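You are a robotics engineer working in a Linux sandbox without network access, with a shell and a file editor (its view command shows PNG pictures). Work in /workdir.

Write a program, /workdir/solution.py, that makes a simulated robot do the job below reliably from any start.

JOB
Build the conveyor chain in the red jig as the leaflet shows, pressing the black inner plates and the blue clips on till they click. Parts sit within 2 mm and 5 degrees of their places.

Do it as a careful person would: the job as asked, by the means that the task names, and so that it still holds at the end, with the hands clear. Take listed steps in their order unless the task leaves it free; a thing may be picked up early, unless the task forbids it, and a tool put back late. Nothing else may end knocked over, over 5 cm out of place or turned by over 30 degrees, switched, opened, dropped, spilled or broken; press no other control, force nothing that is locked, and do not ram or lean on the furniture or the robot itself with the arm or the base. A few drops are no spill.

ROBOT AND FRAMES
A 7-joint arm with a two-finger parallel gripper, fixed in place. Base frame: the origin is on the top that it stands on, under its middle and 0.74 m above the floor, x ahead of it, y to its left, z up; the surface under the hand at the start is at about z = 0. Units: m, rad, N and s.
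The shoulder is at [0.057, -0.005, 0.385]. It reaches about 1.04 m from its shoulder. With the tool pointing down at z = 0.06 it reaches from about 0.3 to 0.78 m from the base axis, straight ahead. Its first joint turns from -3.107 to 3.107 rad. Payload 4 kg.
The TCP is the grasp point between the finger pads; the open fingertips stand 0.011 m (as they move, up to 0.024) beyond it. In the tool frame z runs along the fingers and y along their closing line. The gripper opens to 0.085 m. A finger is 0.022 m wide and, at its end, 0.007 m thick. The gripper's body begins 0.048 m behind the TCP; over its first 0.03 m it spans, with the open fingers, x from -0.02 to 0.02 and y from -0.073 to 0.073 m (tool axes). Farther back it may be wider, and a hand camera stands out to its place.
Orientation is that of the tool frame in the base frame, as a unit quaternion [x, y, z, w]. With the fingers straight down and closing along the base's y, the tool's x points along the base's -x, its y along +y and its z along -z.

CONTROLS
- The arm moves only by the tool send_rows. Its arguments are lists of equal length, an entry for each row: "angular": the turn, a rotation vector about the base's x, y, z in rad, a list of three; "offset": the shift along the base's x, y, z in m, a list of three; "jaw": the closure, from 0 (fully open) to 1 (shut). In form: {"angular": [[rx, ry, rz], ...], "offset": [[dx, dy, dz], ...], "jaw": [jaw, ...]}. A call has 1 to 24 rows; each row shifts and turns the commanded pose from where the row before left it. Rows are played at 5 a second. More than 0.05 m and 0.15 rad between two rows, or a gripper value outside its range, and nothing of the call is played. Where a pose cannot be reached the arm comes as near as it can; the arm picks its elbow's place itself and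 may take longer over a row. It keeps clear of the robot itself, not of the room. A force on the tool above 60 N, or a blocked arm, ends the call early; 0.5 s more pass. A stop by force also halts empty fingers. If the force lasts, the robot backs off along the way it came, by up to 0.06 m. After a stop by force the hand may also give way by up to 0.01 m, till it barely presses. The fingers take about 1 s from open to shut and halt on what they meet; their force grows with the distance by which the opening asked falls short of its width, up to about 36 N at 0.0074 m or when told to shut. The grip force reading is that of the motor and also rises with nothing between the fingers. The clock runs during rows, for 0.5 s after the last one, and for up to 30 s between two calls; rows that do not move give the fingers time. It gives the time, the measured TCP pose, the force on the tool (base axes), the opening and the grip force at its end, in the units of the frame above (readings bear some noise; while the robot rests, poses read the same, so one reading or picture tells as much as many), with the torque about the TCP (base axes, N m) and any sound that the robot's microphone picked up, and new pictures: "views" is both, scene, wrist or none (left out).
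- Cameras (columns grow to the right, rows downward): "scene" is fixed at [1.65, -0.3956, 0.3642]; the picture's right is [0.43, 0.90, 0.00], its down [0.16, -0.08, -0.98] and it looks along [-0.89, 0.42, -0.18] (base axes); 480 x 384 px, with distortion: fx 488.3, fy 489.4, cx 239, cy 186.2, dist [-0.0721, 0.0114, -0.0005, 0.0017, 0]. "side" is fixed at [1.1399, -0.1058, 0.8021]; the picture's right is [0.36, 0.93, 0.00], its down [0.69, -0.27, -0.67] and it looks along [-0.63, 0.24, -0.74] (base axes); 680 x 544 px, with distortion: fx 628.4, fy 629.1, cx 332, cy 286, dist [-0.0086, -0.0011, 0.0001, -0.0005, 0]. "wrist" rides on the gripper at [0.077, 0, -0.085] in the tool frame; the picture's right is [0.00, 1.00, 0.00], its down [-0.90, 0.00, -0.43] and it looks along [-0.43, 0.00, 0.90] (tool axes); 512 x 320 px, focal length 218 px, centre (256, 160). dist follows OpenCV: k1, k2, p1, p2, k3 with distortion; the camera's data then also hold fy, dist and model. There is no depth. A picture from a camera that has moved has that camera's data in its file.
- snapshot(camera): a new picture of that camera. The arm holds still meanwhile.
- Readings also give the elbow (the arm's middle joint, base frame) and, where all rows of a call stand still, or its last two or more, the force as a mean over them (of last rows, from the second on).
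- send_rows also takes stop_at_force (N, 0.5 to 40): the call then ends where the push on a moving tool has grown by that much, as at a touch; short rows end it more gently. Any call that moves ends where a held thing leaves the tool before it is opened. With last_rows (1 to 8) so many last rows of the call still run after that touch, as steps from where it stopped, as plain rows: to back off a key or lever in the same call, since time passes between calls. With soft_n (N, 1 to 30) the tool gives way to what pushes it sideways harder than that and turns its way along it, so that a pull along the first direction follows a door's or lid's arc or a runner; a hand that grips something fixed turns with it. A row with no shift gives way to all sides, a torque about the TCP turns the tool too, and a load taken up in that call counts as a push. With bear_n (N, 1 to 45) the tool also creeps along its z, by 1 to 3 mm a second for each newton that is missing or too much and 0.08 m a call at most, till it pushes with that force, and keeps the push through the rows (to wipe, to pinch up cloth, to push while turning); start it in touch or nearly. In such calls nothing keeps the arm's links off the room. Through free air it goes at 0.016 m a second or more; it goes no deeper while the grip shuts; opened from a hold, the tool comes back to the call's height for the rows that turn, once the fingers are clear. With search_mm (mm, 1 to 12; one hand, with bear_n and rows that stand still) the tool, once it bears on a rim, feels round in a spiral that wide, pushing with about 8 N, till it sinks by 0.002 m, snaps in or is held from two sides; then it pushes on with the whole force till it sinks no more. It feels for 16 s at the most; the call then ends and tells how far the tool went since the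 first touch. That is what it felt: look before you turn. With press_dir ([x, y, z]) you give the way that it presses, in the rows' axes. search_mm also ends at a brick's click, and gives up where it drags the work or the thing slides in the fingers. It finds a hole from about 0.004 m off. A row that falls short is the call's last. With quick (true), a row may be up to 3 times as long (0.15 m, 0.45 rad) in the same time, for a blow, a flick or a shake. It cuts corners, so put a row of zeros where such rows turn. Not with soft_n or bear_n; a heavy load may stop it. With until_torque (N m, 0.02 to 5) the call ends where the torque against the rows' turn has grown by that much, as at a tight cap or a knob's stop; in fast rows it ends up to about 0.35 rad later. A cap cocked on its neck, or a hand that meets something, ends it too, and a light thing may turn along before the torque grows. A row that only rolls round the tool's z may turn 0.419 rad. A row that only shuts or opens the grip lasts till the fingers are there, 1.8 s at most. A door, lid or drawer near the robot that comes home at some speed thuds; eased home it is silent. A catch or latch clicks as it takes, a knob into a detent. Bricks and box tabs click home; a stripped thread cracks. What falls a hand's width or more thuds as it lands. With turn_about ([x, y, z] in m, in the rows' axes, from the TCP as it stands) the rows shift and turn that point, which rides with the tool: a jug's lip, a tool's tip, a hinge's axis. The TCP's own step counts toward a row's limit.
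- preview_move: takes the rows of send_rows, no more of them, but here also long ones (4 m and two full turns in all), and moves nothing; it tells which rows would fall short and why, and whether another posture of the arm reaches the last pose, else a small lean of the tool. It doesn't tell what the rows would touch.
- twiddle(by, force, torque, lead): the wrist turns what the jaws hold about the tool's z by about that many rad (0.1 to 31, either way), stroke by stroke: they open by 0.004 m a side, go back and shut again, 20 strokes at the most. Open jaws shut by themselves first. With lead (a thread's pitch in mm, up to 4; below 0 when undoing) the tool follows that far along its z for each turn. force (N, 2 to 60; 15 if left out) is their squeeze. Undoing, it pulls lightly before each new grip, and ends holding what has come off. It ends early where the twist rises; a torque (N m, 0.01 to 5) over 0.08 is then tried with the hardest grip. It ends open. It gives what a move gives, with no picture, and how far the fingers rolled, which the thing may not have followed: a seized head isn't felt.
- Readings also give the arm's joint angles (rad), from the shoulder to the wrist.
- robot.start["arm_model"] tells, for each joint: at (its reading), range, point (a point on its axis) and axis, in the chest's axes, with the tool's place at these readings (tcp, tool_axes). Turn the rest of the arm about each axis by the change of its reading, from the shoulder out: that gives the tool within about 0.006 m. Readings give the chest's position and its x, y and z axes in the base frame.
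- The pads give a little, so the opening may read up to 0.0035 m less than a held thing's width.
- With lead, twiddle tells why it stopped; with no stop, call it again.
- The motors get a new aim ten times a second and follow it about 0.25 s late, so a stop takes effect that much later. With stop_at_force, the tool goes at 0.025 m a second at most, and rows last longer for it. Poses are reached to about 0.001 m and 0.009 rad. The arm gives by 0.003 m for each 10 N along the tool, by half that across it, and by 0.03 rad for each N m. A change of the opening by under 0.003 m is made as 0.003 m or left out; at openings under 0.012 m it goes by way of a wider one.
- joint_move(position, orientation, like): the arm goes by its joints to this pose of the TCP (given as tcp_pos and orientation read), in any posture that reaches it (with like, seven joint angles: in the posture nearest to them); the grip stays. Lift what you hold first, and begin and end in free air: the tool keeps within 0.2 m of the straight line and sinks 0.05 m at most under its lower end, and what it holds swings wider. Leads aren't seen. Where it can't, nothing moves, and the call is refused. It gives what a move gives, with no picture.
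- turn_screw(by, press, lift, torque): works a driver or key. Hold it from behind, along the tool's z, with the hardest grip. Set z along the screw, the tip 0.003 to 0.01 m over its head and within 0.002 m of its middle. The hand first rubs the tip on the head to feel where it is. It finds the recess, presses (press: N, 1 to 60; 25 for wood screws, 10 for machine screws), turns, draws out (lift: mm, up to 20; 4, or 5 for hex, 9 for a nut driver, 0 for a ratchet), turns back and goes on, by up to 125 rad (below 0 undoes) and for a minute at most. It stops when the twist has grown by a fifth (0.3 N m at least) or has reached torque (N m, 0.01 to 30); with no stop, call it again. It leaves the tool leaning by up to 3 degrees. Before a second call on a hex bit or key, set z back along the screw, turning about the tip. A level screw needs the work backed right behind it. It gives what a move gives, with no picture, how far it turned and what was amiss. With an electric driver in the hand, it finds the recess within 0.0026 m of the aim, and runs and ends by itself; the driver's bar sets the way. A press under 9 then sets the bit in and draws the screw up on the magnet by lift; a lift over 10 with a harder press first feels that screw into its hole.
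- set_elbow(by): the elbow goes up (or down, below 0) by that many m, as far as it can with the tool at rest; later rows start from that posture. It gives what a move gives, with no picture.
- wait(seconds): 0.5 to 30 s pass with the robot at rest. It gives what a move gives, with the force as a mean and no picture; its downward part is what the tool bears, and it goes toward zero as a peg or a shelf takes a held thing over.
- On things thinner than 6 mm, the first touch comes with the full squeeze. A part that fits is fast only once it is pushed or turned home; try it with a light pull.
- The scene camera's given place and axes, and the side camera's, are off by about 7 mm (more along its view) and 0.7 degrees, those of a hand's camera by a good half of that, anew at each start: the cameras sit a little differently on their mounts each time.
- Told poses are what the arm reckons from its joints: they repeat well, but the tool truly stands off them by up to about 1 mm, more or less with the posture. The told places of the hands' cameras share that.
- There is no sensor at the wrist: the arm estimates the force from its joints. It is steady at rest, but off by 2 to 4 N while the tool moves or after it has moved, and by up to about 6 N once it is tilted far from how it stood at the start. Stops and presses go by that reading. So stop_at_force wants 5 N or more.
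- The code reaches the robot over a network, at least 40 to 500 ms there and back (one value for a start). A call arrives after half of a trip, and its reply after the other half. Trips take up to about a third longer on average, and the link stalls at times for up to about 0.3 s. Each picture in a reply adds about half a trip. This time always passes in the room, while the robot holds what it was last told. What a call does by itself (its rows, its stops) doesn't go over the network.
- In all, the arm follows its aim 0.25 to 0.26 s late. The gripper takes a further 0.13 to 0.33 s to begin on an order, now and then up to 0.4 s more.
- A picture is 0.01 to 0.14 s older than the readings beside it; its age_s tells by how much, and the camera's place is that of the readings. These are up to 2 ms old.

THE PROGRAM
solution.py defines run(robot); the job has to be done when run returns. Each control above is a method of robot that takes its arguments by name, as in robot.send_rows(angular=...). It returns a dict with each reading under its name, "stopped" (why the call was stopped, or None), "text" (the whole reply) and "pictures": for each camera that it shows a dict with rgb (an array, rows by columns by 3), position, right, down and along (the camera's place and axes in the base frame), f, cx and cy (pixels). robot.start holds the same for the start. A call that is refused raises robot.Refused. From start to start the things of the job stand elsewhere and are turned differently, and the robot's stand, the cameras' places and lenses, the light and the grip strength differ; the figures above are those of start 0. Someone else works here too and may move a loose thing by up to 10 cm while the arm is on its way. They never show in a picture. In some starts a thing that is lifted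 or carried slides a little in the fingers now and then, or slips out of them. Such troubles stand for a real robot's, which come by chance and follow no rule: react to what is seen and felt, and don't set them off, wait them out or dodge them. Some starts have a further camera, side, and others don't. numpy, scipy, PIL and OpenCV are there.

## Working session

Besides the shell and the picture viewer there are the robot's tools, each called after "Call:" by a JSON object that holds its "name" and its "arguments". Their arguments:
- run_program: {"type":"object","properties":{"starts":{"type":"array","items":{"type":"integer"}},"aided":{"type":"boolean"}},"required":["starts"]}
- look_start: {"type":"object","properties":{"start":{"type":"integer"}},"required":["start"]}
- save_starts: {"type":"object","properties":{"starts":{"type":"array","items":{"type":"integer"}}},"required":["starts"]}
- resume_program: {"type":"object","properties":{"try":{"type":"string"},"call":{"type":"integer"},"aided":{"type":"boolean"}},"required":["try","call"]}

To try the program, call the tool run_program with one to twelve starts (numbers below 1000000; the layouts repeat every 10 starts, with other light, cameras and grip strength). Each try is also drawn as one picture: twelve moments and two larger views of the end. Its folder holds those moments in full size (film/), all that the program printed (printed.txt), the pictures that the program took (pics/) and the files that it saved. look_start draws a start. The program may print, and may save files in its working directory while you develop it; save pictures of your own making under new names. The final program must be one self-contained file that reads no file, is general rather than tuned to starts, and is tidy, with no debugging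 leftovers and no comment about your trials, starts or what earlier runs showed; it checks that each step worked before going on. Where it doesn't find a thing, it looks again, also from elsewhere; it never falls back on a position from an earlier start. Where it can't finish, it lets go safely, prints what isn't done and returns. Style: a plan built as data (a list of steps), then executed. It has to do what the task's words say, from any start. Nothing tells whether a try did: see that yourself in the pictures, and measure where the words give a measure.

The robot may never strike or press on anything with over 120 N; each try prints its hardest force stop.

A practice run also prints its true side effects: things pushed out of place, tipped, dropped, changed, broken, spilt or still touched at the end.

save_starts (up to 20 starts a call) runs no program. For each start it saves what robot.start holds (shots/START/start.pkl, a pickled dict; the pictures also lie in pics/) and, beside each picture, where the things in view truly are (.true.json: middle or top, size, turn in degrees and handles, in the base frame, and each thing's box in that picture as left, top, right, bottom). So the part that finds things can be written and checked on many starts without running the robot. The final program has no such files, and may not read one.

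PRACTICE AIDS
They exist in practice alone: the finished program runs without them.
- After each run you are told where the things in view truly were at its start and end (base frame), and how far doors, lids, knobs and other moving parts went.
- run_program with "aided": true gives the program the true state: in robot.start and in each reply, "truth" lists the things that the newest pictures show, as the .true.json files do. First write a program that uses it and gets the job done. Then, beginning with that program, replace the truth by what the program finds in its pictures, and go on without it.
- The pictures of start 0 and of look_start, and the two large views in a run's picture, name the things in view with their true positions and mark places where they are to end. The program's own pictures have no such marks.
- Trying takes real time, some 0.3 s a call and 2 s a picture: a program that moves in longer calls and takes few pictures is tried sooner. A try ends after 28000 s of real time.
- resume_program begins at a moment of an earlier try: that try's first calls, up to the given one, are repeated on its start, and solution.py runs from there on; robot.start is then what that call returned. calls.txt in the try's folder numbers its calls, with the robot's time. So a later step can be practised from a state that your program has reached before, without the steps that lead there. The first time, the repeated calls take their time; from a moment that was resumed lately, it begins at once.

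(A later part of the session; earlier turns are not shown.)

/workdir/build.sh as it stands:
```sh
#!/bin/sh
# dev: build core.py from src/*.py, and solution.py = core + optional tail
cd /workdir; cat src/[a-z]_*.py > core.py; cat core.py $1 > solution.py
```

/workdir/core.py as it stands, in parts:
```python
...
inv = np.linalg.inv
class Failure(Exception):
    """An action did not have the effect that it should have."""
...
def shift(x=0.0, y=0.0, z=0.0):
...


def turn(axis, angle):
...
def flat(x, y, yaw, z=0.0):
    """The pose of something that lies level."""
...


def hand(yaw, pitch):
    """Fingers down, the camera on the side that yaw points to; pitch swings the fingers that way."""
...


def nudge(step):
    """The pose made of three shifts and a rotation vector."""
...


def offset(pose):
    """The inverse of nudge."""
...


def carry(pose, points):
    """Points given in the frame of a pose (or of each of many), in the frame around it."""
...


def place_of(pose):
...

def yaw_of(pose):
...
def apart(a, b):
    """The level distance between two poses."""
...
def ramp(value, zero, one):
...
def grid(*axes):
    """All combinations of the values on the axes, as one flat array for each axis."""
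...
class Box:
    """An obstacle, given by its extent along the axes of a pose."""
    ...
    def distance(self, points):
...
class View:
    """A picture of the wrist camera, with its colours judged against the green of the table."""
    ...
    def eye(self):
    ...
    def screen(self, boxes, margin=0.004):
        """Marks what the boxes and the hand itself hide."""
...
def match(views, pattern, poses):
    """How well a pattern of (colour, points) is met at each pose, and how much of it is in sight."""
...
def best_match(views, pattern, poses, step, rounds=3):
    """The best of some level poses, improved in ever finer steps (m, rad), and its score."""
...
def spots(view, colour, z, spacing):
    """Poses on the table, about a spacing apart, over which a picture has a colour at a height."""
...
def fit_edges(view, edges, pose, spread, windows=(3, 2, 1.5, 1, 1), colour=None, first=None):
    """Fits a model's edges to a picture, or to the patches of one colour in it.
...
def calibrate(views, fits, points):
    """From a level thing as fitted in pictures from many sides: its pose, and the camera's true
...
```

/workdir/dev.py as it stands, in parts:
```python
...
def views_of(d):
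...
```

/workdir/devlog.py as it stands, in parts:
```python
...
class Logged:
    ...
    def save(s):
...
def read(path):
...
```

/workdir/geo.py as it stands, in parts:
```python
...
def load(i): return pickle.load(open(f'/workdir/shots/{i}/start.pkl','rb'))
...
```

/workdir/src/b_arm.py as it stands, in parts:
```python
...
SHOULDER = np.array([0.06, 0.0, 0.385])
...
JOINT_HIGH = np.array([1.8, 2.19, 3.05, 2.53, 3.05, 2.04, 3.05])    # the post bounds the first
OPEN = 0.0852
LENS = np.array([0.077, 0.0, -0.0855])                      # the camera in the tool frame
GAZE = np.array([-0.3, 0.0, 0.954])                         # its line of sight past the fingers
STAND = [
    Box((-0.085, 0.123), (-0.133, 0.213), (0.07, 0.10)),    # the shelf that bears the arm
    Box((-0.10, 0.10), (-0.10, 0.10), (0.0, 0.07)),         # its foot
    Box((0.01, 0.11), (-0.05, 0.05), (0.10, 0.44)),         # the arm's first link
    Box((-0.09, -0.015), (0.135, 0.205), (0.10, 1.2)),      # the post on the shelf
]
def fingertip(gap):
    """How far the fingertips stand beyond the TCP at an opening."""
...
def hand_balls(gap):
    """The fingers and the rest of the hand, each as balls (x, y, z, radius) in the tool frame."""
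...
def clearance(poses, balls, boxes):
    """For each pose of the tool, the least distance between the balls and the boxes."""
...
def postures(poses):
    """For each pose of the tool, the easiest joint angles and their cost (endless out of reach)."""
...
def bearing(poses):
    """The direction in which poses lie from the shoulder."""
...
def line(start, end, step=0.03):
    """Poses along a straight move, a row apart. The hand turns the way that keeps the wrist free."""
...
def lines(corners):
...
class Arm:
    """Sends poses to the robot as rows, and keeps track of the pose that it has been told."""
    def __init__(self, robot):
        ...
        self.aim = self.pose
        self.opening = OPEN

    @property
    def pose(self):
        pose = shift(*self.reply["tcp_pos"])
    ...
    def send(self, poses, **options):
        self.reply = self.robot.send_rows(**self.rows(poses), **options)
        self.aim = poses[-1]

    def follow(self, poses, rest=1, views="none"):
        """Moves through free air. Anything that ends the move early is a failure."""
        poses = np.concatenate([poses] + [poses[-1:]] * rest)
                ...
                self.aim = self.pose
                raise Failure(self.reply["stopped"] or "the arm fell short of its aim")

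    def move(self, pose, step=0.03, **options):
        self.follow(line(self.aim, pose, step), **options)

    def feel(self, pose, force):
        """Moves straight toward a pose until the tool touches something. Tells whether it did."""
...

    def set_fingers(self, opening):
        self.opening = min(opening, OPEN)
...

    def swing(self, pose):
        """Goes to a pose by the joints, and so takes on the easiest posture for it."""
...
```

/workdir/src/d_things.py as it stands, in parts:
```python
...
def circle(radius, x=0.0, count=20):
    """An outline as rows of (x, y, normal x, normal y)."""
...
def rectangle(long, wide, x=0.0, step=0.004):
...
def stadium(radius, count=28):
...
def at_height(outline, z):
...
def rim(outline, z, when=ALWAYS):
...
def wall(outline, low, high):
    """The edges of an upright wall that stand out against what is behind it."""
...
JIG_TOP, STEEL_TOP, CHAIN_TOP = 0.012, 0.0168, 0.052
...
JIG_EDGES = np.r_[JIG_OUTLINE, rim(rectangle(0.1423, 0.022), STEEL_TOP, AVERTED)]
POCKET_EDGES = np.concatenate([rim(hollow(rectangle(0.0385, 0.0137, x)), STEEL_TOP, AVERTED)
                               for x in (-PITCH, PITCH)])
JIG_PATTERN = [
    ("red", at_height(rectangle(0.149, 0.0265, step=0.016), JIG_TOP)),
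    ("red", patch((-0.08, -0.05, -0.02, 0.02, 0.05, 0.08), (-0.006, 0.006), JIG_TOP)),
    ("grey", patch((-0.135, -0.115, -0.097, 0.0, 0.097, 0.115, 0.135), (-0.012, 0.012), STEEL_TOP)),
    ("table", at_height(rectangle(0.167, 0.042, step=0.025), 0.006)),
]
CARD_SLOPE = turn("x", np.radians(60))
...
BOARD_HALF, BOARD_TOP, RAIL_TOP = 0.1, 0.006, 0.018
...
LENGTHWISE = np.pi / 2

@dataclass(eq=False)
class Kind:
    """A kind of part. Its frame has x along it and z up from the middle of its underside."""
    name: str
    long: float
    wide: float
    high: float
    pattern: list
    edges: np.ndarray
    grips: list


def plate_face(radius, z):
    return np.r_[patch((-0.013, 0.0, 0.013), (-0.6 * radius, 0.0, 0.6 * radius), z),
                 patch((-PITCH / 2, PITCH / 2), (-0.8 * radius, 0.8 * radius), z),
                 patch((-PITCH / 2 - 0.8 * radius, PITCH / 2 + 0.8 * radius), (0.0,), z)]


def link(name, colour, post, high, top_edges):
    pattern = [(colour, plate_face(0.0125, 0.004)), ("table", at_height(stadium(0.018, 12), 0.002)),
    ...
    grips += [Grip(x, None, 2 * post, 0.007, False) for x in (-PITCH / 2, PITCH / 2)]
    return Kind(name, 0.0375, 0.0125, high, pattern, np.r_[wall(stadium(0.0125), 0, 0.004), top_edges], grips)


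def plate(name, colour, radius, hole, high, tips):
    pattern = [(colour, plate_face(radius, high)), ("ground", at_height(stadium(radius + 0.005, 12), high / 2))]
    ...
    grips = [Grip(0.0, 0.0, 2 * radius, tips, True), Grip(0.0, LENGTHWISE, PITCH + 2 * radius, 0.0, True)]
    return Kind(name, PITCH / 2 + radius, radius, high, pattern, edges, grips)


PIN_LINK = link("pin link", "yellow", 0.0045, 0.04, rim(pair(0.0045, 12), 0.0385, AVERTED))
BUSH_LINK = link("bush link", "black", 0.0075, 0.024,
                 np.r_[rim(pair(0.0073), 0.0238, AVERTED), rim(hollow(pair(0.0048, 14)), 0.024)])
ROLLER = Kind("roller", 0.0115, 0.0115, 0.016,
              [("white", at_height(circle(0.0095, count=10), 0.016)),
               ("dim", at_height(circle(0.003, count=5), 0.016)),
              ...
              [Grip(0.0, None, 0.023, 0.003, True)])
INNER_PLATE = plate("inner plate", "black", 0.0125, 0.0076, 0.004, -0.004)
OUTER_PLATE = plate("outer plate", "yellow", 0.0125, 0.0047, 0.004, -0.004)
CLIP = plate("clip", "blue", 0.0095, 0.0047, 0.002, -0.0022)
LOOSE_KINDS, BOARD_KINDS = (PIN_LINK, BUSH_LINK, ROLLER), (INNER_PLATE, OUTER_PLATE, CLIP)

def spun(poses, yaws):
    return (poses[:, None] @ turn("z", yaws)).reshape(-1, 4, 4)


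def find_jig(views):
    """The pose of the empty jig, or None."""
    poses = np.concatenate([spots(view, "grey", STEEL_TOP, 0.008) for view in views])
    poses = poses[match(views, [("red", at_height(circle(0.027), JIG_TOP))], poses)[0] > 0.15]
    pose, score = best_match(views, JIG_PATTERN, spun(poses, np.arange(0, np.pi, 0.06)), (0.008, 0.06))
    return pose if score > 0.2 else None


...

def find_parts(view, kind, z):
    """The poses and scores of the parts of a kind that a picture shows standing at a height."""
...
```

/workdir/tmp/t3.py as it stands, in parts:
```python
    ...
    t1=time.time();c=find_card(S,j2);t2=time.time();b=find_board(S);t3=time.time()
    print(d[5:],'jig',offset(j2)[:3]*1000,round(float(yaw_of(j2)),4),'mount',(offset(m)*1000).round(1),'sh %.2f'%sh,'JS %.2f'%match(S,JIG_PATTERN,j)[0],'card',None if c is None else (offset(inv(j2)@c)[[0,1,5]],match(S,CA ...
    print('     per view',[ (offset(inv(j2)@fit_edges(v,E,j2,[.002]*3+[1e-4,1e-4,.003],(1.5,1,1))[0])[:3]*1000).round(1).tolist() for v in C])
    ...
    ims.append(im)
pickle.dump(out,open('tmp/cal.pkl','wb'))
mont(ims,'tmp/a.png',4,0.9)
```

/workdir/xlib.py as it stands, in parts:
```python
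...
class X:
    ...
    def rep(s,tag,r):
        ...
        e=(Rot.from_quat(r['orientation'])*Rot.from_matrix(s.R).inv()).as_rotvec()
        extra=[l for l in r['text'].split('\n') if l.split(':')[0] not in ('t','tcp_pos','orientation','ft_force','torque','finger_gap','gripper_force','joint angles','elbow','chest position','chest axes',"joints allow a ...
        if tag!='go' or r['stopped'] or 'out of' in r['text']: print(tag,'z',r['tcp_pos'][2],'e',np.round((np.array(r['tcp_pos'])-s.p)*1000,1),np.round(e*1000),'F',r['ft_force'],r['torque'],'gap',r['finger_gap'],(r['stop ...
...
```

View /workdir/tmp/a.png

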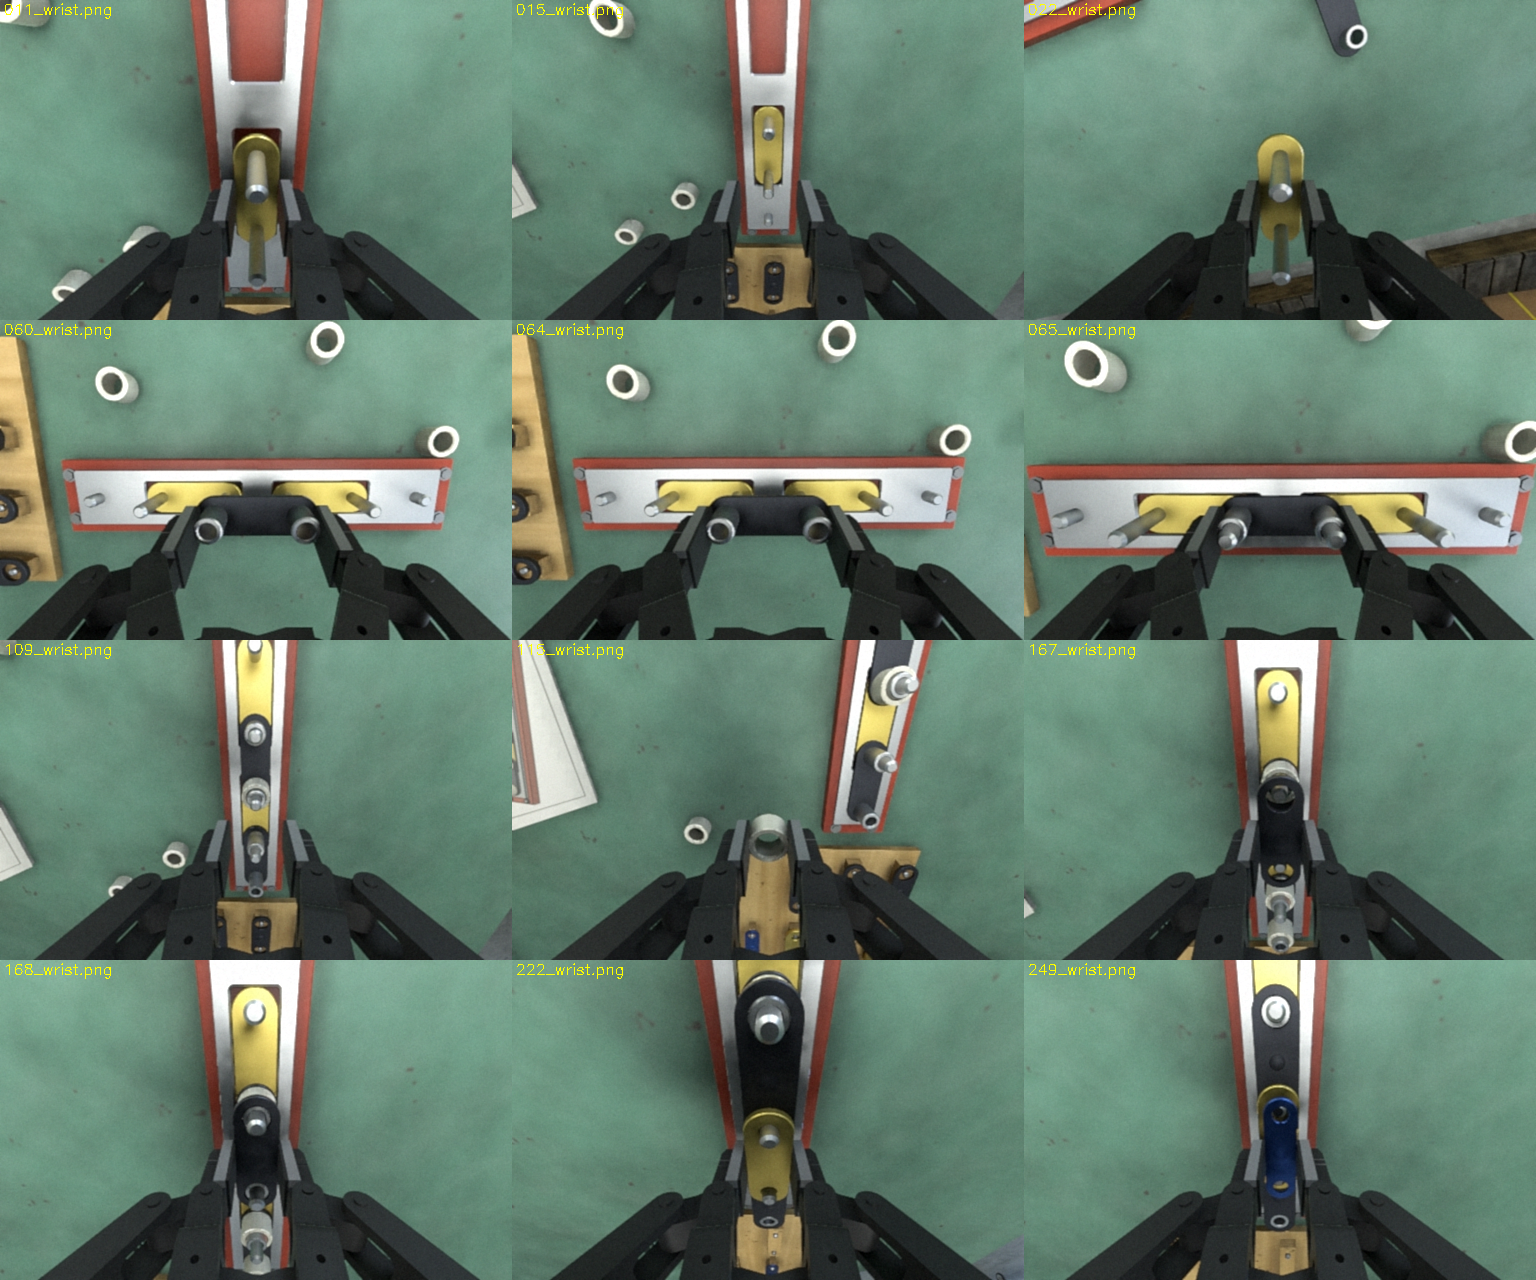

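```bash
cd /workdir && python3 - <<'E'
import re
p='src/b_arm.py';s=open(p).read()
s=s.replace('''                raise Failure(self.reply["stopped"] or "the arm fell short of its aim")

''','''                raise Failure(self.reply["stopped"] or "the arm fell short of its aim")
        scatter = np.array([0.0005] * 3 + [0.003] * 3)      # what goes beyond this is drift of the aim
        self.aim = self.aim @ nudge(miss - np.clip(miss / 2, -scatter, scatter))

''')
s=s.replace('''        self.opening = OPEN

''','''        self.opening = OPEN
        self.snaps = 0

''')
s=s.replace('''        self.aim = poses[-1]

''','''        self.aim = poses[-1]
        self.snaps += "snap" in str(self.reply.get("heard"))

''')
s=s.replace('''    def set_fingers(self, opening):''','''    def feel_round(self, force, radius):
        """Bears down and feels round in a spiral for a hole."""
        self.send(np.array([self.aim] * 2), bear_n=force, search_mm=1000 * radius, press_dir=[0, 0, -1])
        self.aim = shift(z=-force * GIVE) @ self.pose

    def set_fingers(self, opening):''')
s=s.replace('''OPEN = 0.0852
''','''OPEN = 0.0852
GIVE = 0.0003                                               # how far the arm yields for each newton
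''')
open(p,'w').write(s)

p='src/d_things.py';s=open(p).read()
s=s.replace('''    high: float
    pattern: list''','''    high: float
    entry: float        # the height of its underside where it meets the close fit in the jig
    seat: float         # and where it comes to rest, before any press
    pattern: list''')
s=s.replace('def link(name, colour, post, high, top_edges):','def link(name, colour, post, high, entry, seat, top_edges):')
s=s.replace('''    return Kind(name, 0.0375, 0.0125, high, pattern, np.r_[wall(stadium(0.0125), 0, 0.004), top_edges], grips)''','''    edges = np.r_[wall(stadium(0.0125), 0, 0.004), top_edges]
    return Kind(name, 0.0375, 0.0125, high, entry, seat, pattern, edges, grips)''')
s=s.replace('def plate(name, colour, radius, hole, high, tips):','def plate(name, colour, radius, hole, high, entry, seat, tips):')
s=s.replace('radius, radius, high, pattern','radius, radius, high, entry, seat, pattern')
s=s.replace('''link("pin link", "yellow", 0.0045, 0.04, rim(''','''link("pin link", "yellow", 0.0045, 0.04, STEEL_TOP, JIG_TOP,
                rim(''')
s=s.replace('''link("bush link", "black", 0.0075, 0.024,''','''link("bush link", "black", 0.0075, 0.024, CHAIN_TOP, 0.016,''')
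s=s.replace('''Kind("roller", 0.0115, 0.0115, 0.016,''','''Kind("roller", 0.0115, 0.0115, 0.016, 0.04, 0.02,''')
s=s.replace('0.0076, 0.004, -0.004)','0.0076, 0.004, 0.04, 0.0375, -0.004)')
s=s.replace('0.0047, 0.004, -0.004)','0.0047, 0.004, CHAIN_TOP, 0.0403, -0.004)')
s=s.replace('0.0047, 0.002, -0.0022)','0.0047, 0.002, CHAIN_TOP, 0.0467, -0.002)')
s=s.replace('''def spun(poses, yaws):''','''@dataclass(eq=False)
class Part:
    kind: Kind
    pose: np.ndarray

    @property
    def box(self):
        kind = self.kind
        return Box((-kind.long, kind.long), (-kind.wide, kind.wide), (0, kind.high), self.pose)

    @property
    def balls(self):
        outline = rectangle(self.kind.long - 0.002, self.kind.wide - 0.002, step=0.02)
        points = carry(self.pose, np.r_[at_height(outline, 0.002), at_height(outline, self.kind.high - 0.002)])
        return np.c_[points, np.full(len(points), 0.002)]


def spun(poses, yaws):''')
s=s.replace('''def find_jig(views):
    """The pose of the empty jig, or None."""
    poses = np.concatenate([spots(view, "grey", STEEL_TOP, 0.008) for view in views])
    poses = poses[match(views, [("red", at_height(circle(0.027), JIG_TOP))], poses)[0] > 0.15]
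    pose, score = best_match(views, JIG_PATTERN''','''def find_jig(view):
    """The pose of the empty jig, or None."""
    poses = spots(view, "grey", STEEL_TOP, 0.008)
    poses = poses[match([view], [("red", at_height(circle(0.027), JIG_TOP))], poses)[0] > 0.15]
    pose, score = best_match([view], JIG_PATTERN''')
i=s.index('def find_parts')
s=s[:i]+'''def find_parts(view, kind, z, allowed):
    """The parts of a kind that a picture shows standing at a height, in the places allowed."""
    colour, face = kind.pattern[0]
    poses = shift(z=z) @ spots(view, "other" if kind is ROLLER else colour, z + face[0, 2], 0.003)
    poses = poses[allowed(place_of(poses))]
    ring = [("ground", at_height(circle(kind.wide + 0.012, count=12), face[0, 2]))]
    poses = poses[match([view], ring, poses)[0] > 0.25]
    poses = spun(poses, np.zeros(1) if kind is ROLLER else np.arange(0, np.pi, 0.2))
    score, sight = match([view], kind.pattern, poses)
    likely = (score > 0.3) & (sight > 0.5)
    poses, score, parts = poses[likely], score[likely], []
    while len(poses):
        rough, value = best_match([view], kind.pattern, poses[[score.argmax()]], (0.003, 0.2), rounds=2)
        spread = (0.003, 0.003, 0.0005, 0, 0, 0.1 * (kind is not ROLLER))
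        pose, share = fit_edges(view, kind.edges, rough, spread, (2, 1.5, 1, 1))
        if value > 0.42 and share > 0.45 and match([view], kind.pattern, pose)[1] > 0.75:
            parts.append(Part(kind, pose))
        others = apart(poses, rough) > kind.long + 0.005
        others[score.argmax()] = False
        poses, score = poses[others], score[others]
    return parts


'''
open(p,'w').write(s)
E
cat > src/e_bench.py <<'E'
# ---------------------------------------------------------------------------- the bench

TABLE = Box((-2, 2), (-2, 2), (-1, 0))
LITTER = Box((-2, 2), (-2, 2), (-1, 0.043))     # the table with whatever stands on it
CARRY_HEIGHT = 0.068                            # of the underside of a part that is on its way


def raised(pose, z):
    return shift(z=np.maximum(z - pose[..., 2, 3], 0.0)) @ pose


class Bench:
    """What is known of the bench, and the moves through free air that build and use this knowledge."""

    def __init__(self, robot):
        self.arm = Arm(robot)
        self.mount = np.eye(4)      # the camera's true pose, from its told pose
        self.green = self.jig = self.board = None
        self.walls = [Box((-2, 2), (-2, 2), (0, 0.28))]     # until the leaflet is known: stay above it
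        self.screens = list(STAND)
        self.parts = []             # those that still lie about
        self.held = None            # the part in the fingers, with its pose in the tool frame

    def jig_box(self, top=CHAIN_TOP, half_width=0.03):
        return Box((-0.155, 0.155), (-half_width, half_width), (0, top), self.jig)

    def board_box(self, top=BOARD_TOP):
        return Box((-BOARD_HALF, BOARD_HALF), (-BOARD_HALF, BOARD_HALF), (0, top), self.board)

    def beside_jig(self, along, across=0.0):
        return place_of(self.jig @ shift(along, across))

    def room(self, poses):
        """How far the hand and what it holds stay from everything, on a move through free air."""
        balls = list(hand_balls(self.arm.gap)) + ([self.held.balls] if self.held else [])
        boxes = STAND + self.walls + [LITTER] + ([] if self.jig is None else [self.jig_box()])
        return clearance(poses, np.concatenate(balls), boxes)

    def route(self, goal):
        """The lowest free path to a pose, or None."""
        start = self.arm.aim
        margin = min(0.012, self.room(np.array([start, goal])).min() - 0.002)
        for z in (0.0, 0.11, 0.14, 0.18, 0.24, 0.32, 0.38):
            leave, arrive = raised(start, z), raised(goal, z)
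            direct = line(leave, arrive)
            middle = direct[len(direct) // 2]
            for push in (0.0, 0.08, -0.08, 0.16):
                via = shift(push * np.cos(bearing(middle)), push * np.sin(bearing(middle))) @ middle
                path = lines([start, leave, via, arrive, goal])
                if self.room(path).min() > margin and np.isfinite(postures(path)[1]).all():
                    return path
        return None

    def go(self, poses, cost):
        """Goes to the cheapest of some poses that can be reached, and tells which it is."""
        for index in np.argsort(cost)[:min(12, np.isfinite(cost).sum())]:
            path = self.route(poses[index])
            if path is not None:
                self.arm.follow(path, rest=2)
                return index
        raise Failure("there is no free way for the hand")

    def look(self):
        """A new picture from where the hand is."""
        picture = self.arm.robot.snapshot(camera="wrist")["pictures"]["wrist"]
        view = View(picture, self.arm.pose, self.arm.gap, self.green)
        view.pose = view.told @ self.mount
        view.screen(self.screens)
        if self.green is None:
            self.green = view.green
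        return view

    def look_at(self, point, distance, yaw=None, pitch=0.3):
        """Looks at a point, with the hand set about as asked."""
        yaw = bearing(shift(*point)) if yaw is None else yaw
        yaws, pitches = grid(yaw + np.linspace(-np.pi, np.pi, 17)[1:], pitch + np.linspace(-1.0, 0.8, 13))
        poses = shift(*point) @ hand(yaws, pitches) @ shift(*-LENS - distance * GAZE)
        cost = postures(poses)[1] + (yaws - yaw) ** 2 + 4 * (pitches - pitch) ** 2
        self.go(poses, np.where(self.room(poses) > 0.015, cost, np.inf))
        return self.look()

    def sight_jig(self):
        """Rises, turns the camera outward and looks round until it has the jig."""
        arm = self.arm
        arm.move(raised(arm.aim, 0.40))
        high = flat(*SHOULDER[:2], bearing(arm.aim)) @ shift(0.40, 0, 0.42)
        arm.swing(high @ hand(0, 0.3))
        for yaw, pitch in ((0, 0.3), (0.8, 0.6), (-0.8, 0.6), (0, -0.2), (1.4, 0.5), (-1.4, 0.5)):
            arm.move(high @ hand(yaw, pitch), rest=2)
            jig = find_jig(self.look())
            if jig is not None:
                view = self.look_at(place_of(jig), 0.43)
                jig = find_jig(view)
            if jig is not None:
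                self.jig = jig @ turn("z", np.pi * (np.cos(yaw_of(jig) - bearing(jig)) < 0))
                return view
        raise Failure("the jig is not to be seen")

    def calibrate_camera(self):
        """Looks closely at the empty jig from several sides, to learn its pose and the camera's."""
        self.walls = [Box((-1, 1), across, (0, 0.28), self.jig) for across in ((0.19, 1), (-1, -0.19))]
        views, fits = [], []
        for yaw, pitch in ((1.57, 0.45), (1.57, -0.15), (0, 0.1), (-1.57, -0.15), (-1.57, 0.45)):
            view = self.look_at(place_of(self.jig), 0.2, yaw_of(self.jig) + yaw, pitch)
            view.pose = view.told
            fit = fit_empty_jig(view, self.jig)
            if fit is not None:
                views.append(view)
                fits.append(fit)
        if len(views) < 3:
            raise Failure("the jig could not be measured")
        self.jig, self.mount = calibrate(views, fits, np.r_[JIG_EDGES, POCKET_EDGES][::4, :3])

    def survey(self):
        """Finds the jig, the leaflet, the board and the parts."""
        views = [self.sight_jig()] + [self.look_at(self.beside_jig(along), 0.43) for along in (0.27, -0.27)]
        self.calibrate_camera()
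        for view in views:
            view.pose = view.told @ self.mount
        card, self.board = find_card(views, self.jig), find_board(views)
        if card is None or self.board is None:
            raise Failure("the leaflet or the board with the plates is not to be seen")
        leaflet = Box((-0.22, 0.22), (-0.005, 0.31), (-0.2, 0.005), card @ CARD_SLOPE)
        self.walls = [leaflet, Box((-1, 1), (0.22, 1), (0, 0.6), card)]
        self.screens = STAND + [leaflet]
        for view in views:
            view.screen(self.screens)
            self.take_stock(view)

    def on_bench(self, points):
        near_jig = (np.abs(carry(inv(self.jig), points)[:, :2]) < (0.58, 0.4)).all(1)
        return near_jig & (self.jig_box().distance(points) > 0.005)

    def on_board(self, points):
        return self.board_box(top=0.1).distance(points) == 0

    def on_table(self, points):
        return self.on_bench(points) & ~self.on_board(points)

    def take_stock(self, view):
        """Enters the parts that a picture shows, and strikes out those that have gone from their places."""
        seen = [part for kind in LOOSE_KINDS for part in find_parts(view, kind, 0.0, self.on_table)]
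        seen += [part for kind in BOARD_KINDS for part in find_parts(view, kind, RAIL_TOP, self.on_board)]

        def still_there(part):
            score, sight = match([view], part.kind.pattern, part.pose)
            replaced = any(apart(part.pose, new.pose) < 0.02 for new in seen)
            return not replaced and (score > 0.15 or sight < 0.9)

        self.parts = [part for part in self.parts if still_there(part)] + seen
        return seen

    def search(self, kind, last_place=None):
        """Looks over the bench, from one place after another, until it knows of a part of a kind."""
        places = [] if last_place is None else [last_place]
        places += [place_of(self.board)] * (kind in BOARD_KINDS)
        places += [self.beside_jig(along, across) for along in (0, 0.2, -0.2, 0.38, -0.38) for across in (-0.1, 0.1)]
        for place in places:
            if any(part.kind is kind for part in self.parts):
                return
            try:
                self.take_stock(self.look_at(place, 0.28))
            except Failure:
                continue
        raise Failure(f"no {kind.name} is to be seen")


E
cat > src/f_builder.py <<'E'
# ---------------------------------------------------------------------------- the work

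Grasp = namedtuple("Grasp", "cost part grip hold direct")     # hold: the tool's pose in the part's frame
PITCHES = np.arange(-0.8, 0.95, 0.1)
TOUCH = 8.0


def holds_of(grip, tips):
    """The poses of the tool in a part's frame that make a grip, by yaw and by pitch."""
    yaws = np.arange(0, 2 * np.pi, np.pi / 12) if grip.closing is None else grip.closing + np.array([0, np.pi])
    pad = 0.008
    centre = shift(grip.x, 0, tips + pad * np.cos(PITCHES) + 0.011 * np.abs(np.sin(PITCHES)))
    return centre @ hand(yaws[:, None], PITCHES) @ shift(z=pad - fingertip(grip.width))


def hover(tool):
    """The pose from which the tool comes down along its own axis."""
    return tool @ shift(z=0.058 / tool[..., 2, 2])


def opening_for(grip):
    return min(grip.width + 0.018, OPEN)


class Builder(Bench):
    """The actions that make up the steps of the plan."""

    def __init__(self, robot):
        super().__init__(robot)
        self.grip = None

    # ------------------------------------------------------------------------ taking a part

    def seats(self, kind, along):
        """The poses, all alike, that a part may have in its place in the jig."""
        yaws = np.arange(0, 2 * np.pi, np.pi / 12 if kind is ROLLER else np.pi)
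        return self.jig @ flat(along, 0, yaws, kind.seat)

    def work_cost(self, tools, gap):
        """What it costs to work at these poses of the tool, over the jig."""
        room = clearance(tools, np.concatenate(hand_balls(gap)), STAND + self.walls)
        return postures(tools)[1] + np.where(room > 0.012, 3 * ramp(room, 0.08, 0.012), np.inf)

    def neighbours(self, part=None):
        jig = [self.jig_box(top=STEEL_TOP), self.jig_box(half_width=0.0125)]
        return STAND + self.walls + jig + [other.box for other in self.parts if other is not part]

    def plan_grasp(self, part, along):
        """The best way to take a part: if possible so that it can go straight into the jig."""
        kind, grasps = part.kind, []
        on_rails = part.pose[2, 3] > RAIL_TOP - 0.004
        for grip in kind.grips:
            holds = holds_of(grip, grip.tips if on_rails else max(grip.tips, 0.0))
            tools = part.pose @ holds
            above = hover(tools)
            track = np.stack([tools, (2 * tools + above) / 3, (tools + 2 * above) / 3, above, shift(z=0.012) @ tools])
            fingers, body = hand_balls(opening_for(grip))
            boxes = self.neighbours(part) + [self.board_box()]
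            if grip.x:
                boxes.append(Box((-0.0075, 0.0075), (-0.0075, 0.0075), (0, kind.high), part.pose @ shift(-grip.x)))
            room = np.minimum(clearance(track, fingers, boxes), clearance(track, body, boxes + [TABLE]) - 0.004).min(0)
            cost = postures(tools)[1] + postures(above)[1] / 2 + 3 * PITCHES ** 2 + 1.5 * kind.grips.index(grip)
            cost += np.where(room > 0.002, 5 * ramp(room, 0.012, 0.002), np.inf)
            cost += 0.1 * np.abs(wrap(yaw_of(tools @ turn("x", np.pi)) - yaw_of(self.arm.aim @ turn("x", np.pi))))
            seating = self.work_cost(self.seats(kind, along)[:, None] @ holds[0], grip.width).min(0)
            direct = grip.fits & (PITCHES > -0.45) & (PITCHES < 0.75) & np.isfinite(seating)
            cost += np.where(direct, seating, 8.0 if kind in LOOSE_KINDS else 25.0)
            best = np.unravel_index(cost.argmin(), cost.shape)
            grasps.append(Grasp(cost[best], part, grip, holds[best], direct[best[1]]))
        return min(grasps, key=lambda grasp: grasp.cost)

    def approach(self, kind, along):
        """Brings the open fingers over a part that a picture from there shows; gives the grasp."""
        seat, last_place = self.jig @ shift(along), None
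        for _ in range(6):
            self.search(kind, last_place)
            grasps = [self.plan_grasp(part, along) for part in self.parts if part.kind is kind]
            grasp = min(grasps, key=lambda grasp: grasp.cost + 8 * apart(grasp.part.pose, seat))
            if not np.isfinite(grasp.cost):
                raise Failure(f"no {kind.name} lies where the fingers can take it")
            self.arm.opening = opening_for(grasp.grip)
            self.go(hover(grasp.part.pose @ grasp.hold)[None], np.zeros(1))
            self.parts.remove(grasp.part)
            last_place = place_of(grasp.part.pose)
            for part in self.take_stock(self.look()):
                if part.kind is kind and apart(part.pose, grasp.part.pose) < 0.006:
                    twist = yaw_of(part.pose) - yaw_of(grasp.part.pose)
                    left = 0.0 if kind is ROLLER else wrap(twist, np.pi)
                    if abs(left) < 0.2:
                        part.pose = part.pose @ turn("z", left - twist)
                        return grasp._replace(part=part)
        raise Failure(f"the {kind.name} is not where it was seen")

    def pick(self, kind, along):
        """Takes a part and lifts it. Tells whether it is held so that it can go into the jig."""
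        arm = self.arm
        _, part, self.grip, hold, direct = self.approach(kind, along)
        tool = part.pose @ hold
        arm.move(tool @ shift(z=-0.045), rest=2)
        if arm.feel(tool, TOUCH) and arm.pose[2, 3] > tool[2, 3] + 0.003:
            raise Failure(f"the fingers met something over the {kind.name}")
        part_in_hand = inv(arm.pose) @ part.pose
        arm.set_fingers(0.0)
        if abs(arm.gap - self.grip.width) > 0.0025:
            raise Failure(f"the fingers did not close on the {kind.name}")
        self.parts.remove(part)
        part_in_hand[1, 3] = inv(hold)[1, 3]
        self.held = Part(kind, part_in_hand)
        self.lift(CARRY_HEIGHT - part.pose[2, 3])
        return direct

    def lift(self, height):
        """Rises a little, then on straight up or, near an obstacle, back along the tool's axis."""
        arm = self.arm
        clear = shift(z=0.012) @ arm.aim
        ends = np.array([shift(z=height) @ arm.aim, clear @ shift(z=(height - 0.012) / clear[2, 2])])
        room = clearance(ends, np.concatenate(hand_balls(arm.gap)), STAND + self.walls)
        end = ends[0 if room[0] > min(room[1], 0.012) else 1]
        arm.follow(np.concatenate([line(arm.aim, clear, 0.004), line(clear, end, 0.015)]))

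    def check_grip(self):
        if abs(self.arm.gap - self.grip.width) > 0.004:
            name, self.held = self.held.kind.name, None
            raise Failure(f"the {name} has slipped out of the fingers")

    # ------------------------------------------------------------------------ setting a part down

    def let_go(self):
        arm = self.arm
        arm.set_fingers(arm.gap + 0.009)
        self.held = None
        self.lift(max(CARRY_HEIGHT + 0.025 - arm.aim[2, 3], 0.04))

    def put_aside(self):
        """Sets the held part down on a free spot beside the jig, where it is easy to take again."""
        arm, held = self.arm, self.held
        along, across, yaw = grid(np.arange(-0.2, 0.21, 0.04), (-0.14, -0.11, -0.085, 0.085, 0.11, 0.14),
                                  np.arange(0, 2 * np.pi, np.pi / 4))
        places = self.jig @ flat(along, across, yaw)
        tools = places @ inv(held.pose)
        boxes = self.neighbours() + [self.board_box()]
        room = np.minimum(clearance(tools, np.concatenate(hand_balls(arm.gap + 0.009)), boxes),
                          clearance(places, np.array([(x, 0, 0.01, 0.015) for x in (-0.04, 0, 0.04)]), boxes))
        regrasp = postures(places @ hand(LENGTHWISE * np.array([[1], [-1]]), 0.0))[1].min(0)
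        cost = postures(tools)[1] + regrasp + 4 * ramp(room, 0.04, 0.01) + 3 * apart(tools, arm.aim)
        index = self.go(shift(z=CARRY_HEIGHT) @ tools, np.where(room > 0.008, cost, np.inf))
        self.check_grip()
        if not arm.feel(shift(z=-0.008) @ tools[index], TOUCH) or arm.pose[2, 3] > tools[index, 2, 3] + 0.008:
            raise Failure(f"the {held.kind.name} did not come to stand on the table")
        self.parts.append(Part(held.kind, places[index]))
        self.let_go()

    def take_aim(self, along):
        """Holds the part beside its place and measures it and the jig in one picture. Gives its seat."""
        held = self.held
        seats = self.seats(held.kind, along)
        x, y = grid((-0.04, 0.0, 0.04), (-0.065, 0.065))
        aside = carry(turn("z", yaw_of(self.jig)), np.c_[x, y, np.full(len(x), CARRY_HEIGHT - held.kind.seat)])
        tools = seats @ inv(held.pose)
        poses = shift(*aside.T) @ tools[:, None]
        eyes, centres = carry(poses, LENS[None])[..., 0, :], place_of(poses @ held.pose)
        behind = eyes + (centres - eyes) * eyes[..., 2:] / (eyes - centres)[..., 2:]
        clutter = np.min([box.distance(behind) for box in self.neighbours() + [self.board_box()]], axis=0)
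        cost = (self.work_cost(tools, self.arm.gap)[:, None] + self.work_cost(poses, self.arm.gap)
                + 2 * ramp(clutter, 0.04, 0.0) + 20 * tools[:, :3, 0] @ aside.T)
        index = self.go(poses.reshape(-1, 4, 4), cost.ravel()) // len(aside)
        self.check_grip()
        view = self.look()
        view.screen([], margin=0.002)
        turns = (0.015, 0.015, 0.02 * (held.kind is not ROLLER))
        pose, share = fit_edges(view, held.kind.edges, view.tool @ held.pose, (0.0015, 0.0015, 0.0006) + turns)
        self.note("inhand", view=view, prior=view.tool @ held.pose, pose=pose, share=share, kind=held.kind.name)
        if share < 0.4:
            raise Failure(f"the {held.kind.name} cannot be made out in the fingers")
        held.pose = inv(view.tool) @ pose
        view.screen(self.screens + [Part(held.kind, pose).box, self.jig_box(half_width=0.0125)])
        jig, share = fit_edges(view, JIG_EDGES, self.jig, (0.0005, 0.0005, 0.0005, 0, 0, 0.002), (1.5, 1, 1))
        self.note("jig", d=offset(inv(self.jig) @ jig), share=share)
        return jig @ inv(self.jig) @ seats[index]

    def insert(self, seat):
        """Lets the held part down onto its seat by touch."""
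        arm, kind = self.arm, self.held.kind
        tool = seat @ inv(self.held.pose)

        def height():
            return arm.pose[2, 3] - tool[2, 3]

        over = shift(z=CARRY_HEIGHT - kind.seat) @ tool
        arm.follow(np.concatenate([line(arm.aim, over, 0.02), line(over, shift(z=0.058 - kind.seat) @ tool)]), rest=2)
        self.check_grip()
        touched = arm.feel(shift(z=-0.004) @ tool, TOUCH)
        self.note("touch", touched=touched, miss=offset(inv(seat) @ arm.pose @ self.held.pose))
        if height() > 0.0015:
            arm.feel_round(TOUCH, 0.003)
            self.note("search", miss=offset(inv(seat) @ arm.pose @ self.held.pose), text=arm.reply["text"][:300])
        self.check_grip()
        if height() > 0.002:
            raise Failure(f"the {kind.name} does not go down onto its seat")

    def note(self, tag, **values):
        pass

    def in_place(self, view, kind, along):
        pose, share = fit_edges(view, kind.edges, self.seats(kind, along)[0], (0.001, 0.001, 0.001, 0, 0, 0.02))
        self.note("placed", view=view, d=offset(inv(self.seats(kind, along)[0]) @ pose), share=share,
                  colour=match([view], kind.pattern[:1], pose))
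        return True

    # ------------------------------------------------------------------------ the steps

    def fit(self, kind, along):
        """Puts a part in its place in the jig."""
        while self.held is None:
            if not self.pick(kind, along):
                self.put_aside()
        self.insert(self.take_aim(along))
        self.let_go()
        if not self.in_place(self.look(), kind, along):
            raise Failure(f"the {kind.name} is not seen in its place")

    def press(self, kind, along):
        """Presses on the middle of a plate with the shut fingers, ever harder, until it snaps home."""
        arm = self.arm
        yaws = np.arange(0, 2 * np.pi, np.pi / 4)
        tools = self.jig @ shift(along, 0, kind.seat + kind.high + fingertip(0.0)) @ hand(yaws, 0.0)
        cost = self.work_cost(tools, 0.0) + np.linalg.norm(tools[:, :3, 0] - arm.aim[:3, 0], axis=1)
        tool = tools[self.go(shift(z=CARRY_HEIGHT - kind.seat) @ tools, cost)]
        arm.set_fingers(0.0)
        snaps = arm.snaps
        touched = arm.feel(shift(z=-0.005) @ tool, TOUCH)
        self.note("press touch", touched=touched, miss=offset(inv(tool) @ arm.pose))
        for _ in range(7):
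            if arm.snaps > snaps or arm.reply["ft_force"][2] > 50:
                break
            arm.send(np.array([shift(z=-0.0025) @ arm.aim] * 2))
            self.note("press", force=arm.reply["ft_force"], miss=offset(inv(tool) @ arm.pose)[:3], heard=arm.reply.get("heard"))
        self.lift(CARRY_HEIGHT + 0.025 - arm.aim[2, 3])
        if arm.snaps == snaps:
            raise Failure(f"the {kind.name} did not snap")

    def recover(self):
        """Gets the hand back into free air after a failure."""
        arm = self.arm
        if self.held is None and arm.gap > 0.003:
            arm.set_fingers(arm.gap + 0.009)
        if arm.aim[2, 3] < CARRY_HEIGHT + 0.015:
            self.lift(max(CARRY_HEIGHT + 0.025 - arm.aim[2, 3], 0.02))


# ---------------------------------------------------------------------------- the plan

Step = namedtuple("Step", "action kind along")
PLAN = (
    [Step(Builder.fit, PIN_LINK, along) for along in (-0.05, 0.05)]
    + [Step(Builder.fit, BUSH_LINK, along) for along in (-0.1, 0.0, 0.1)]
    + [Step(Builder.fit, ROLLER, along) for along in (-0.125, -0.075, -0.025, 0.025, 0.075, 0.125)]
    + [Step(action, INNER_PLATE, along) for along in (-0.1, 0.0, 0.1) for action in (Builder.fit, Builder.press)]
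    + [Step(Builder.fit, OUTER_PLATE, along) for along in (-0.05, 0.05)]
    + [Step(action, CLIP, along) for along in (-0.05, 0.05) for action in (Builder.fit, Builder.press)]
)


def describe(step):
    return f"{step.action.__name__} the {step.kind.name} at {1000 * step.along:+.0f} mm"


def carry_out(builder, step, attempts=4):
    for _ in range(attempts):
        try:
            return step.action(builder, step.kind, step.along)
        except Failure as failure:
            print(f"{describe(step)}: {failure}")
            builder.recover()
    raise Failure("too many attempts have failed")


def run(robot):
    builder, to_do = Builder(robot), list(PLAN)
    try:
        builder.survey()
        while to_do:
            carry_out(builder, to_do[0])
            to_do.pop(0)
    except (Failure, robot.Refused) as failure:
        print(f"Stopped: {failure}. Not done: {'; '.join(map(describe, to_do))}.")
    builder.arm.move(raised(builder.arm.aim, 0.2))
E
cat > tail_dev.py <<'E'


# ---- dev tail
__import__('sys').path.insert(0,'/workdir')
import devlog
run=devlog.instrument(globals())
E
cat >> devlog.py <<'E'
def instrument(G):
    "wraps run(): logs calls and notes to log.pkl, and a text trace to trace.txt"
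    import traceback
    plain=G['run'];B=G['Builder'];init=B.__init__
    def fmt(v):
        if isinstance(v,np.ndarray) and v.ndim==1 and len(v) in(3,6): return str((v*1000).round(1).tolist())
        if isinstance(v,np.ndarray) and v.ndim==2: return '.'
        if isinstance(v,(float,np.floating)): return '%.2f'%v
        if isinstance(v,tuple): return '('+','.join(fmt(x) for x in v)+')'
        return str(v)
    def run(robot):
        robot=Logged(robot);T=open('trace.txt','w')
        def say(s,txt): T.write('%3d %5.0f %s\n'%(sum('reply' in e for e in robot.log)-1,s.arm.reply['t'],txt));T.flush()
        def ini(s,r): init(s,r);robot.arm=s.arm;robot.b=s
        def note(s,tag,**kw):
            v=kw.pop('view',None)
            if 'prior' in kw: kw['d']=G['offset'](np.linalg.inv(kw['prior'])@kw['pose'])
            robot.note(tag=tag,jig=s.jig,mount=s.mount,**kw);say(s,'   '+tag+' '+' '.join(k+'='+fmt(x) for k,x in kw.items() if k not in('prior','pose')))
        B.__init__=ini;B.note=note
        def wrap(name,after=None):
            f=getattr(B,name)
            def g(s,*a,**kw):
                try: r=f(s,*a,**kw)
                except G['Failure'] as e: say(s,' !! %s: %s'%(name,e));raise
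                if after: say(s,' '+after(s,r))
                return r
            setattr(B,name,g)
        q=lambda s:'q=%s ideal=%s'%(np.round(s.arm.reply['joint angles'],1).tolist(),G['postures'](s.arm.aim)[0].round(1).tolist())
        def st(s,r):
            robot.note(tag='survey',jig=s.jig,mount=s.mount,board=s.board,walls=[(w.half,w.into) for w in s.walls],parts=[(p.kind.name,p.pose) for p in s.parts])
            return 'survey '+' '.join(k.name[:4]+str(sum(p.kind is k for p in s.parts)) for k in G['LOOSE_KINDS']+G['BOARD_KINDS'])
        wrap('survey',st)
        wrap('approach',lambda s,g:'grasp at %s cost %.1f grip %d pitch %.1f direct %d %s'%(g.part.pose[:3,3].round(3).tolist(),g.cost,g.part.kind.grips.index(g.grip),np.arcsin(g.hold[2,0]),g.direct,q(s)))
        wrap('put_aside',lambda s,r:'put aside');wrap('recover')
        co=G['carry_out']
        def carry_out(b,step,**kw):
            say(b,G['describe'](step));return co(b,step,**kw)
        G['carry_out']=carry_out
        import builtins
        def pr(*a): say(robot.b,' ## '+' '.join(map(str,a)));builtins.print(' '.join(map(str,a))[:160])
        G['print']=pr
        try: plain(robot)
        except Exception: traceback.print_exc(file=T);traceback.print_exc(limit=-2)
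        finally: T.close();robot.save()
    return run
E
./build.sh tail_dev.py && OMP_NUM_THREADS=1 python3 - <<'E'
import sys;sys.path.insert(0,'/workdir')
from dev import *
import pickle,types
cal=pickle.load(open('tmp/cal.pkl','rb'))
for d in cal:
    V=views_of(d);j,m,c,bd=cal[d]
    class R: start=read(d)[-2]['reply']
    b=Builder(R);b.jig=j;b.mount=m;b.board=bd
    leaflet = Box((-0.22, 0.22), (-0.005, 0.31), (-0.2, 0.005), c @ CARD_SLOPE)
    b.walls = [leaflet, Box((-1, 1), (0.22, 1), (0, 0.6), c)];b.screens=STAND+[leaflet]
    t0=time.time()
    print(d,[find_jig(v) is not None for v in V[:-5]])
    t0=time.time()
    for v in V[-8:-5]:
        v.pose=v.told@m;v.screen(b.screens);b.take_stock(v)
    t1=time.time()
    out=[]
    for k in LOOSE_KINDS+BOARD_KINDS:
        for p in b.parts:
            if p.kind is k:
                g=b.plan_grasp(p,0.0);out.append('%s r%.2f c%.1f g%d p%.1f%s'%(k.name[:3],np.hypot(*p.pose[:2,3]),g.cost,k.grips.index(g.grip),np.arcsin(g.hold[2,0]),'' if g.direct else ' STAGE'))
    print('  ',[sum(p.kind is k for p in b.parts) for k in LOOSE_KINDS+BOARD_KINDS],'%.1f %.1f'%(t1-t0,time.time()-t1),'; '.join(o for o in out if 'STAGE' in o or 'p0.0' not in o and 'p-0.0' not in o))
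E
```

```text
runs/007_start8 [True, True, True, True]
   [2, 3, 6, 3, 2, 2] 0.5 1.7 pin r0.81 c0.5 g0 p0.2; rol r0.15 c6.3 g0 p0.7; rol r0.30 c0.4 g0 p-0.3; inn r0.30 c1.9 g1 p-0.2; inn r0.36 c1.1 g0 p-0.2; inn r0.25 c2.5 g1 p-0.4; out r0.35 c1.3 g0 p-0.3; out r0.23 c5.4 g1 p-0.4; cli r0.29 c2.2 g1 p-0.2; cli r0.40 c0.5 g0 p-0.2
runs/008_start15 [True, True, True, True]
   [2, 3, 4, 3, 2, 2] 0.5 1.4 pin r0.82 c0.4 g0 p0.2; bus r0.83 c0.5 g0 p0.2; rol r0.39 c0.1 g0 p-0.1; inn r0.38 c1.1 g0 p-0.2; inn r0.43 c1.1 g0 p-0.2; inn r0.34 c1.1 g0 p-0.3; out r0.39 c1.1 g0 p-0.2; out r0.28 c2.3 g1 p-0.4; cli r0.34 c0.7 g0 p-0.4; cli r0.44 c0.4 g0 p-0.2
runs/008_start20 [False, False, False, True, True, True]
   [2, 3, 6, 3, 2, 2] 0.5 1.7 pin r0.42 c0.3 g0 p-0.1; bus r0.81 c0.7 g0 p-0.3; bus r0.80 c0.3 g0 p0.1; bus r0.91 c10.1 g1 p0.4 STAGE; inn r0.36 c1.1 g0 p-0.2; inn r0.33 c1.1 g0 p-0.3; inn r0.30 c1.1 g0 p-0.3; out r0.29 c1.3 g0 p-0.4; out r0.21 c3.4 g0 p0.6; cli r0.34 c0.4 g0 p-0.2; cli r0.25 c1.8 g0 p-0.4
runs/008_start21 [True, True, True, True]
   [2, 3, 6, 3, 2, 2] 0.6 1.7 pin r0.29 c0.2 g0 p-0.2; bus r0.36 c0.6 g0 p-0.3; bus r0.32 c0.7 g0 p-0.3; rol r0.29 c0.4 g0 p-0.3; rol r0.35 c0.2 g0 p-0.2; rol r0.39 c0.1 g0 p-0.1; inn r0.77 c1.2 g0 p0.1; inn r0.79 c1.2 g0 p0.1; inn r0.75 c1.1 g0 p0.1; out r0.89 c1.3 g0 p0.4; out r0.85 c1.3 g0 p0.4; cli r0.87 c0.7 g0 p0.4; cli r0.91 c1.1 g0 p0.5
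runs/008_start22 [True, True, True, True]
   [2, 3, 6, 3, 2, 2] 0.5 1.7 pin r0.83 c9.9 g1 p0.3 STAGE; bus r0.75 c0.2 g0 p-0.1; bus r0.90 c9.9 g1 p0.3 STAGE; rol r0.35 c0.2 g0 p-0.2; rol r0.56 c0.1 g0 p-0.1; inn r0.35 c1.1 g0 p-0.3; inn r0.40 c1.1 g0 p-0.2; inn r0.30 c1.4 g0 p-0.4; out r0.37 c1.1 g0 p-0.2; out r0.26 c2.2 g1 p-0.3; cli r0.32 c1.3 g0 p-0.4; cli r0.43 c0.4 g0 p-0.2
runs/008_start23 [True, True, True, True]
   [2, 3, 6, 3, 2, 2] 0.5 1.8 bus r0.54 c0.3 g0 p-0.1; rol r0.26 c0.7 g0 p-0.4; rol r0.83 c0.3 g0 p0.2; rol r0.59 c0.2 g0 p-0.1; inn r0.31 c1.5 g0 p-0.4; inn r0.37 c1.1 g0 p-0.2; inn r0.26 c3.3 g1 p-0.4; out r0.36 c1.3 g0 p-0.2; out r0.25 c2.2 g1 p-0.3; cli r0.31 c1.1 g0 p-0.2; cli r0.41 c0.4 g0 p-0.2
runs/008_start24 [True, True, True, True]
   [2, 3, 6, 3, 2, 2] 0.5 1.8 pin r0.88 c0.9 g0 p0.4; pin r0.72 c0.4 g0 p-0.1; bus r0.73 c0.2 g0 p-0.1; bus r0.72 c0.4 g0 p0.2; bus r0.50 c0.4 g0 p-0.1; inn r0.37 c1.1 g0 p-0.3; inn r0.42 c1.1 g0 p-0.2; inn r0.32 c1.3 g0 p-0.4; out r0.40 c1.1 g0 p-0.2; out r0.29 c2.2 g1 p-0.3; cli r0.35 c1.0 g0 p-0.4; cli r0.46 c0.4 g0 p-0.2
runs/008_start26 [True, True, True, True]
   [2, 3, 6, 3, 2, 2] 0.4 1.7 pin r0.86 c10.1 g1 p0.4 STAGE; bus r0.60 c0.4 g0 p-0.1; bus r0.87 c9.9 g1 p0.3 STAGE; inn r0.42 c1.1 g0 p-0.2; inn r0.38 c1.0 g0 p-0.2; inn r0.35 c1.1 g0 p-0.2; out r0.35 c1.1 g0 p-0.2; out r0.26 c1.4 g0 p-0.4; cli r0.30 c0.5 g0 p-0.3; cli r0.39 c0.3 g0 p-0.2
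runs/008_start27 [True, True, True, True]
   [2, 3, 6, 3, 2, 2] 0.6 1.7 pin r0.80 c0.4 g0 p0.2; pin r0.93 c10.4 g1 p0.5 STAGE; bus r0.70 c0.4 g0 p-0.1; rol r0.80 c0.2 g0 p0.1; rol r0.38 c0.1 g0 p-0.1; inn r0.42 c1.0 g0 p-0.2; inn r0.37 c1.0 g0 p-0.2; inn r0.33 c1.2 g0 p-0.4; out r0.39 c1.1 g0 p-0.2; out r0.29 c2.0 g1 p-0.3; cli r0.34 c0.7 g0 p-0.3; cli r0.45 c0.3 g0 p-0.2
runs/008_start29 [True, True, True, True]
   [2, 3, 6, 3, 2, 2] 0.5 1.7 pin r0.80 c0.3 g0 p0.1; bus r0.69 c0.4 g0 p-0.1; bus r0.81 c0.4 g0 p0.2; bus r0.49 c0.3 g0 p-0.1; rol r0.75 c0.2 g0 p-0.1; rol r0.86 c0.4 g0 p0.3; rol r0.59 c0.1 g0 p-0.1; inn r0.40 c1.0 g0 p-0.2; inn r0.44 c1.1 g0 p-0.2; inn r0.37 c1.0 g0 p-0.2; out r0.37 c1.1 g0 p-0.2; out r0.28 c1.2 g0 p-0.4; cli r0.32 c0.5 g0 p-0.2; cli r0.42 c0.3 g0 p-0.2
runs/008_start5 [True, True, True, True]
   [2, 3, 6, 3, 2, 2] 0.5 1.7 pin r0.82 c0.4 g0 p0.2; bus r0.83 c0.5 g0 p0.2; rol r0.39 c0.1 g0 p-0.1; inn r0.38 c1.1 g0 p-0.2; inn r0.43 c1.1 g0 p-0.2; inn r0.34 c1.1 g0 p-0.3; out r0.39 c1.1 g0 p-0.2; out r0.28 c2.3 g1 p-0.4; cli r0.34 c0.7 g0 p-0.4; cli r0.44 c0.4 g0 p-0.2
```

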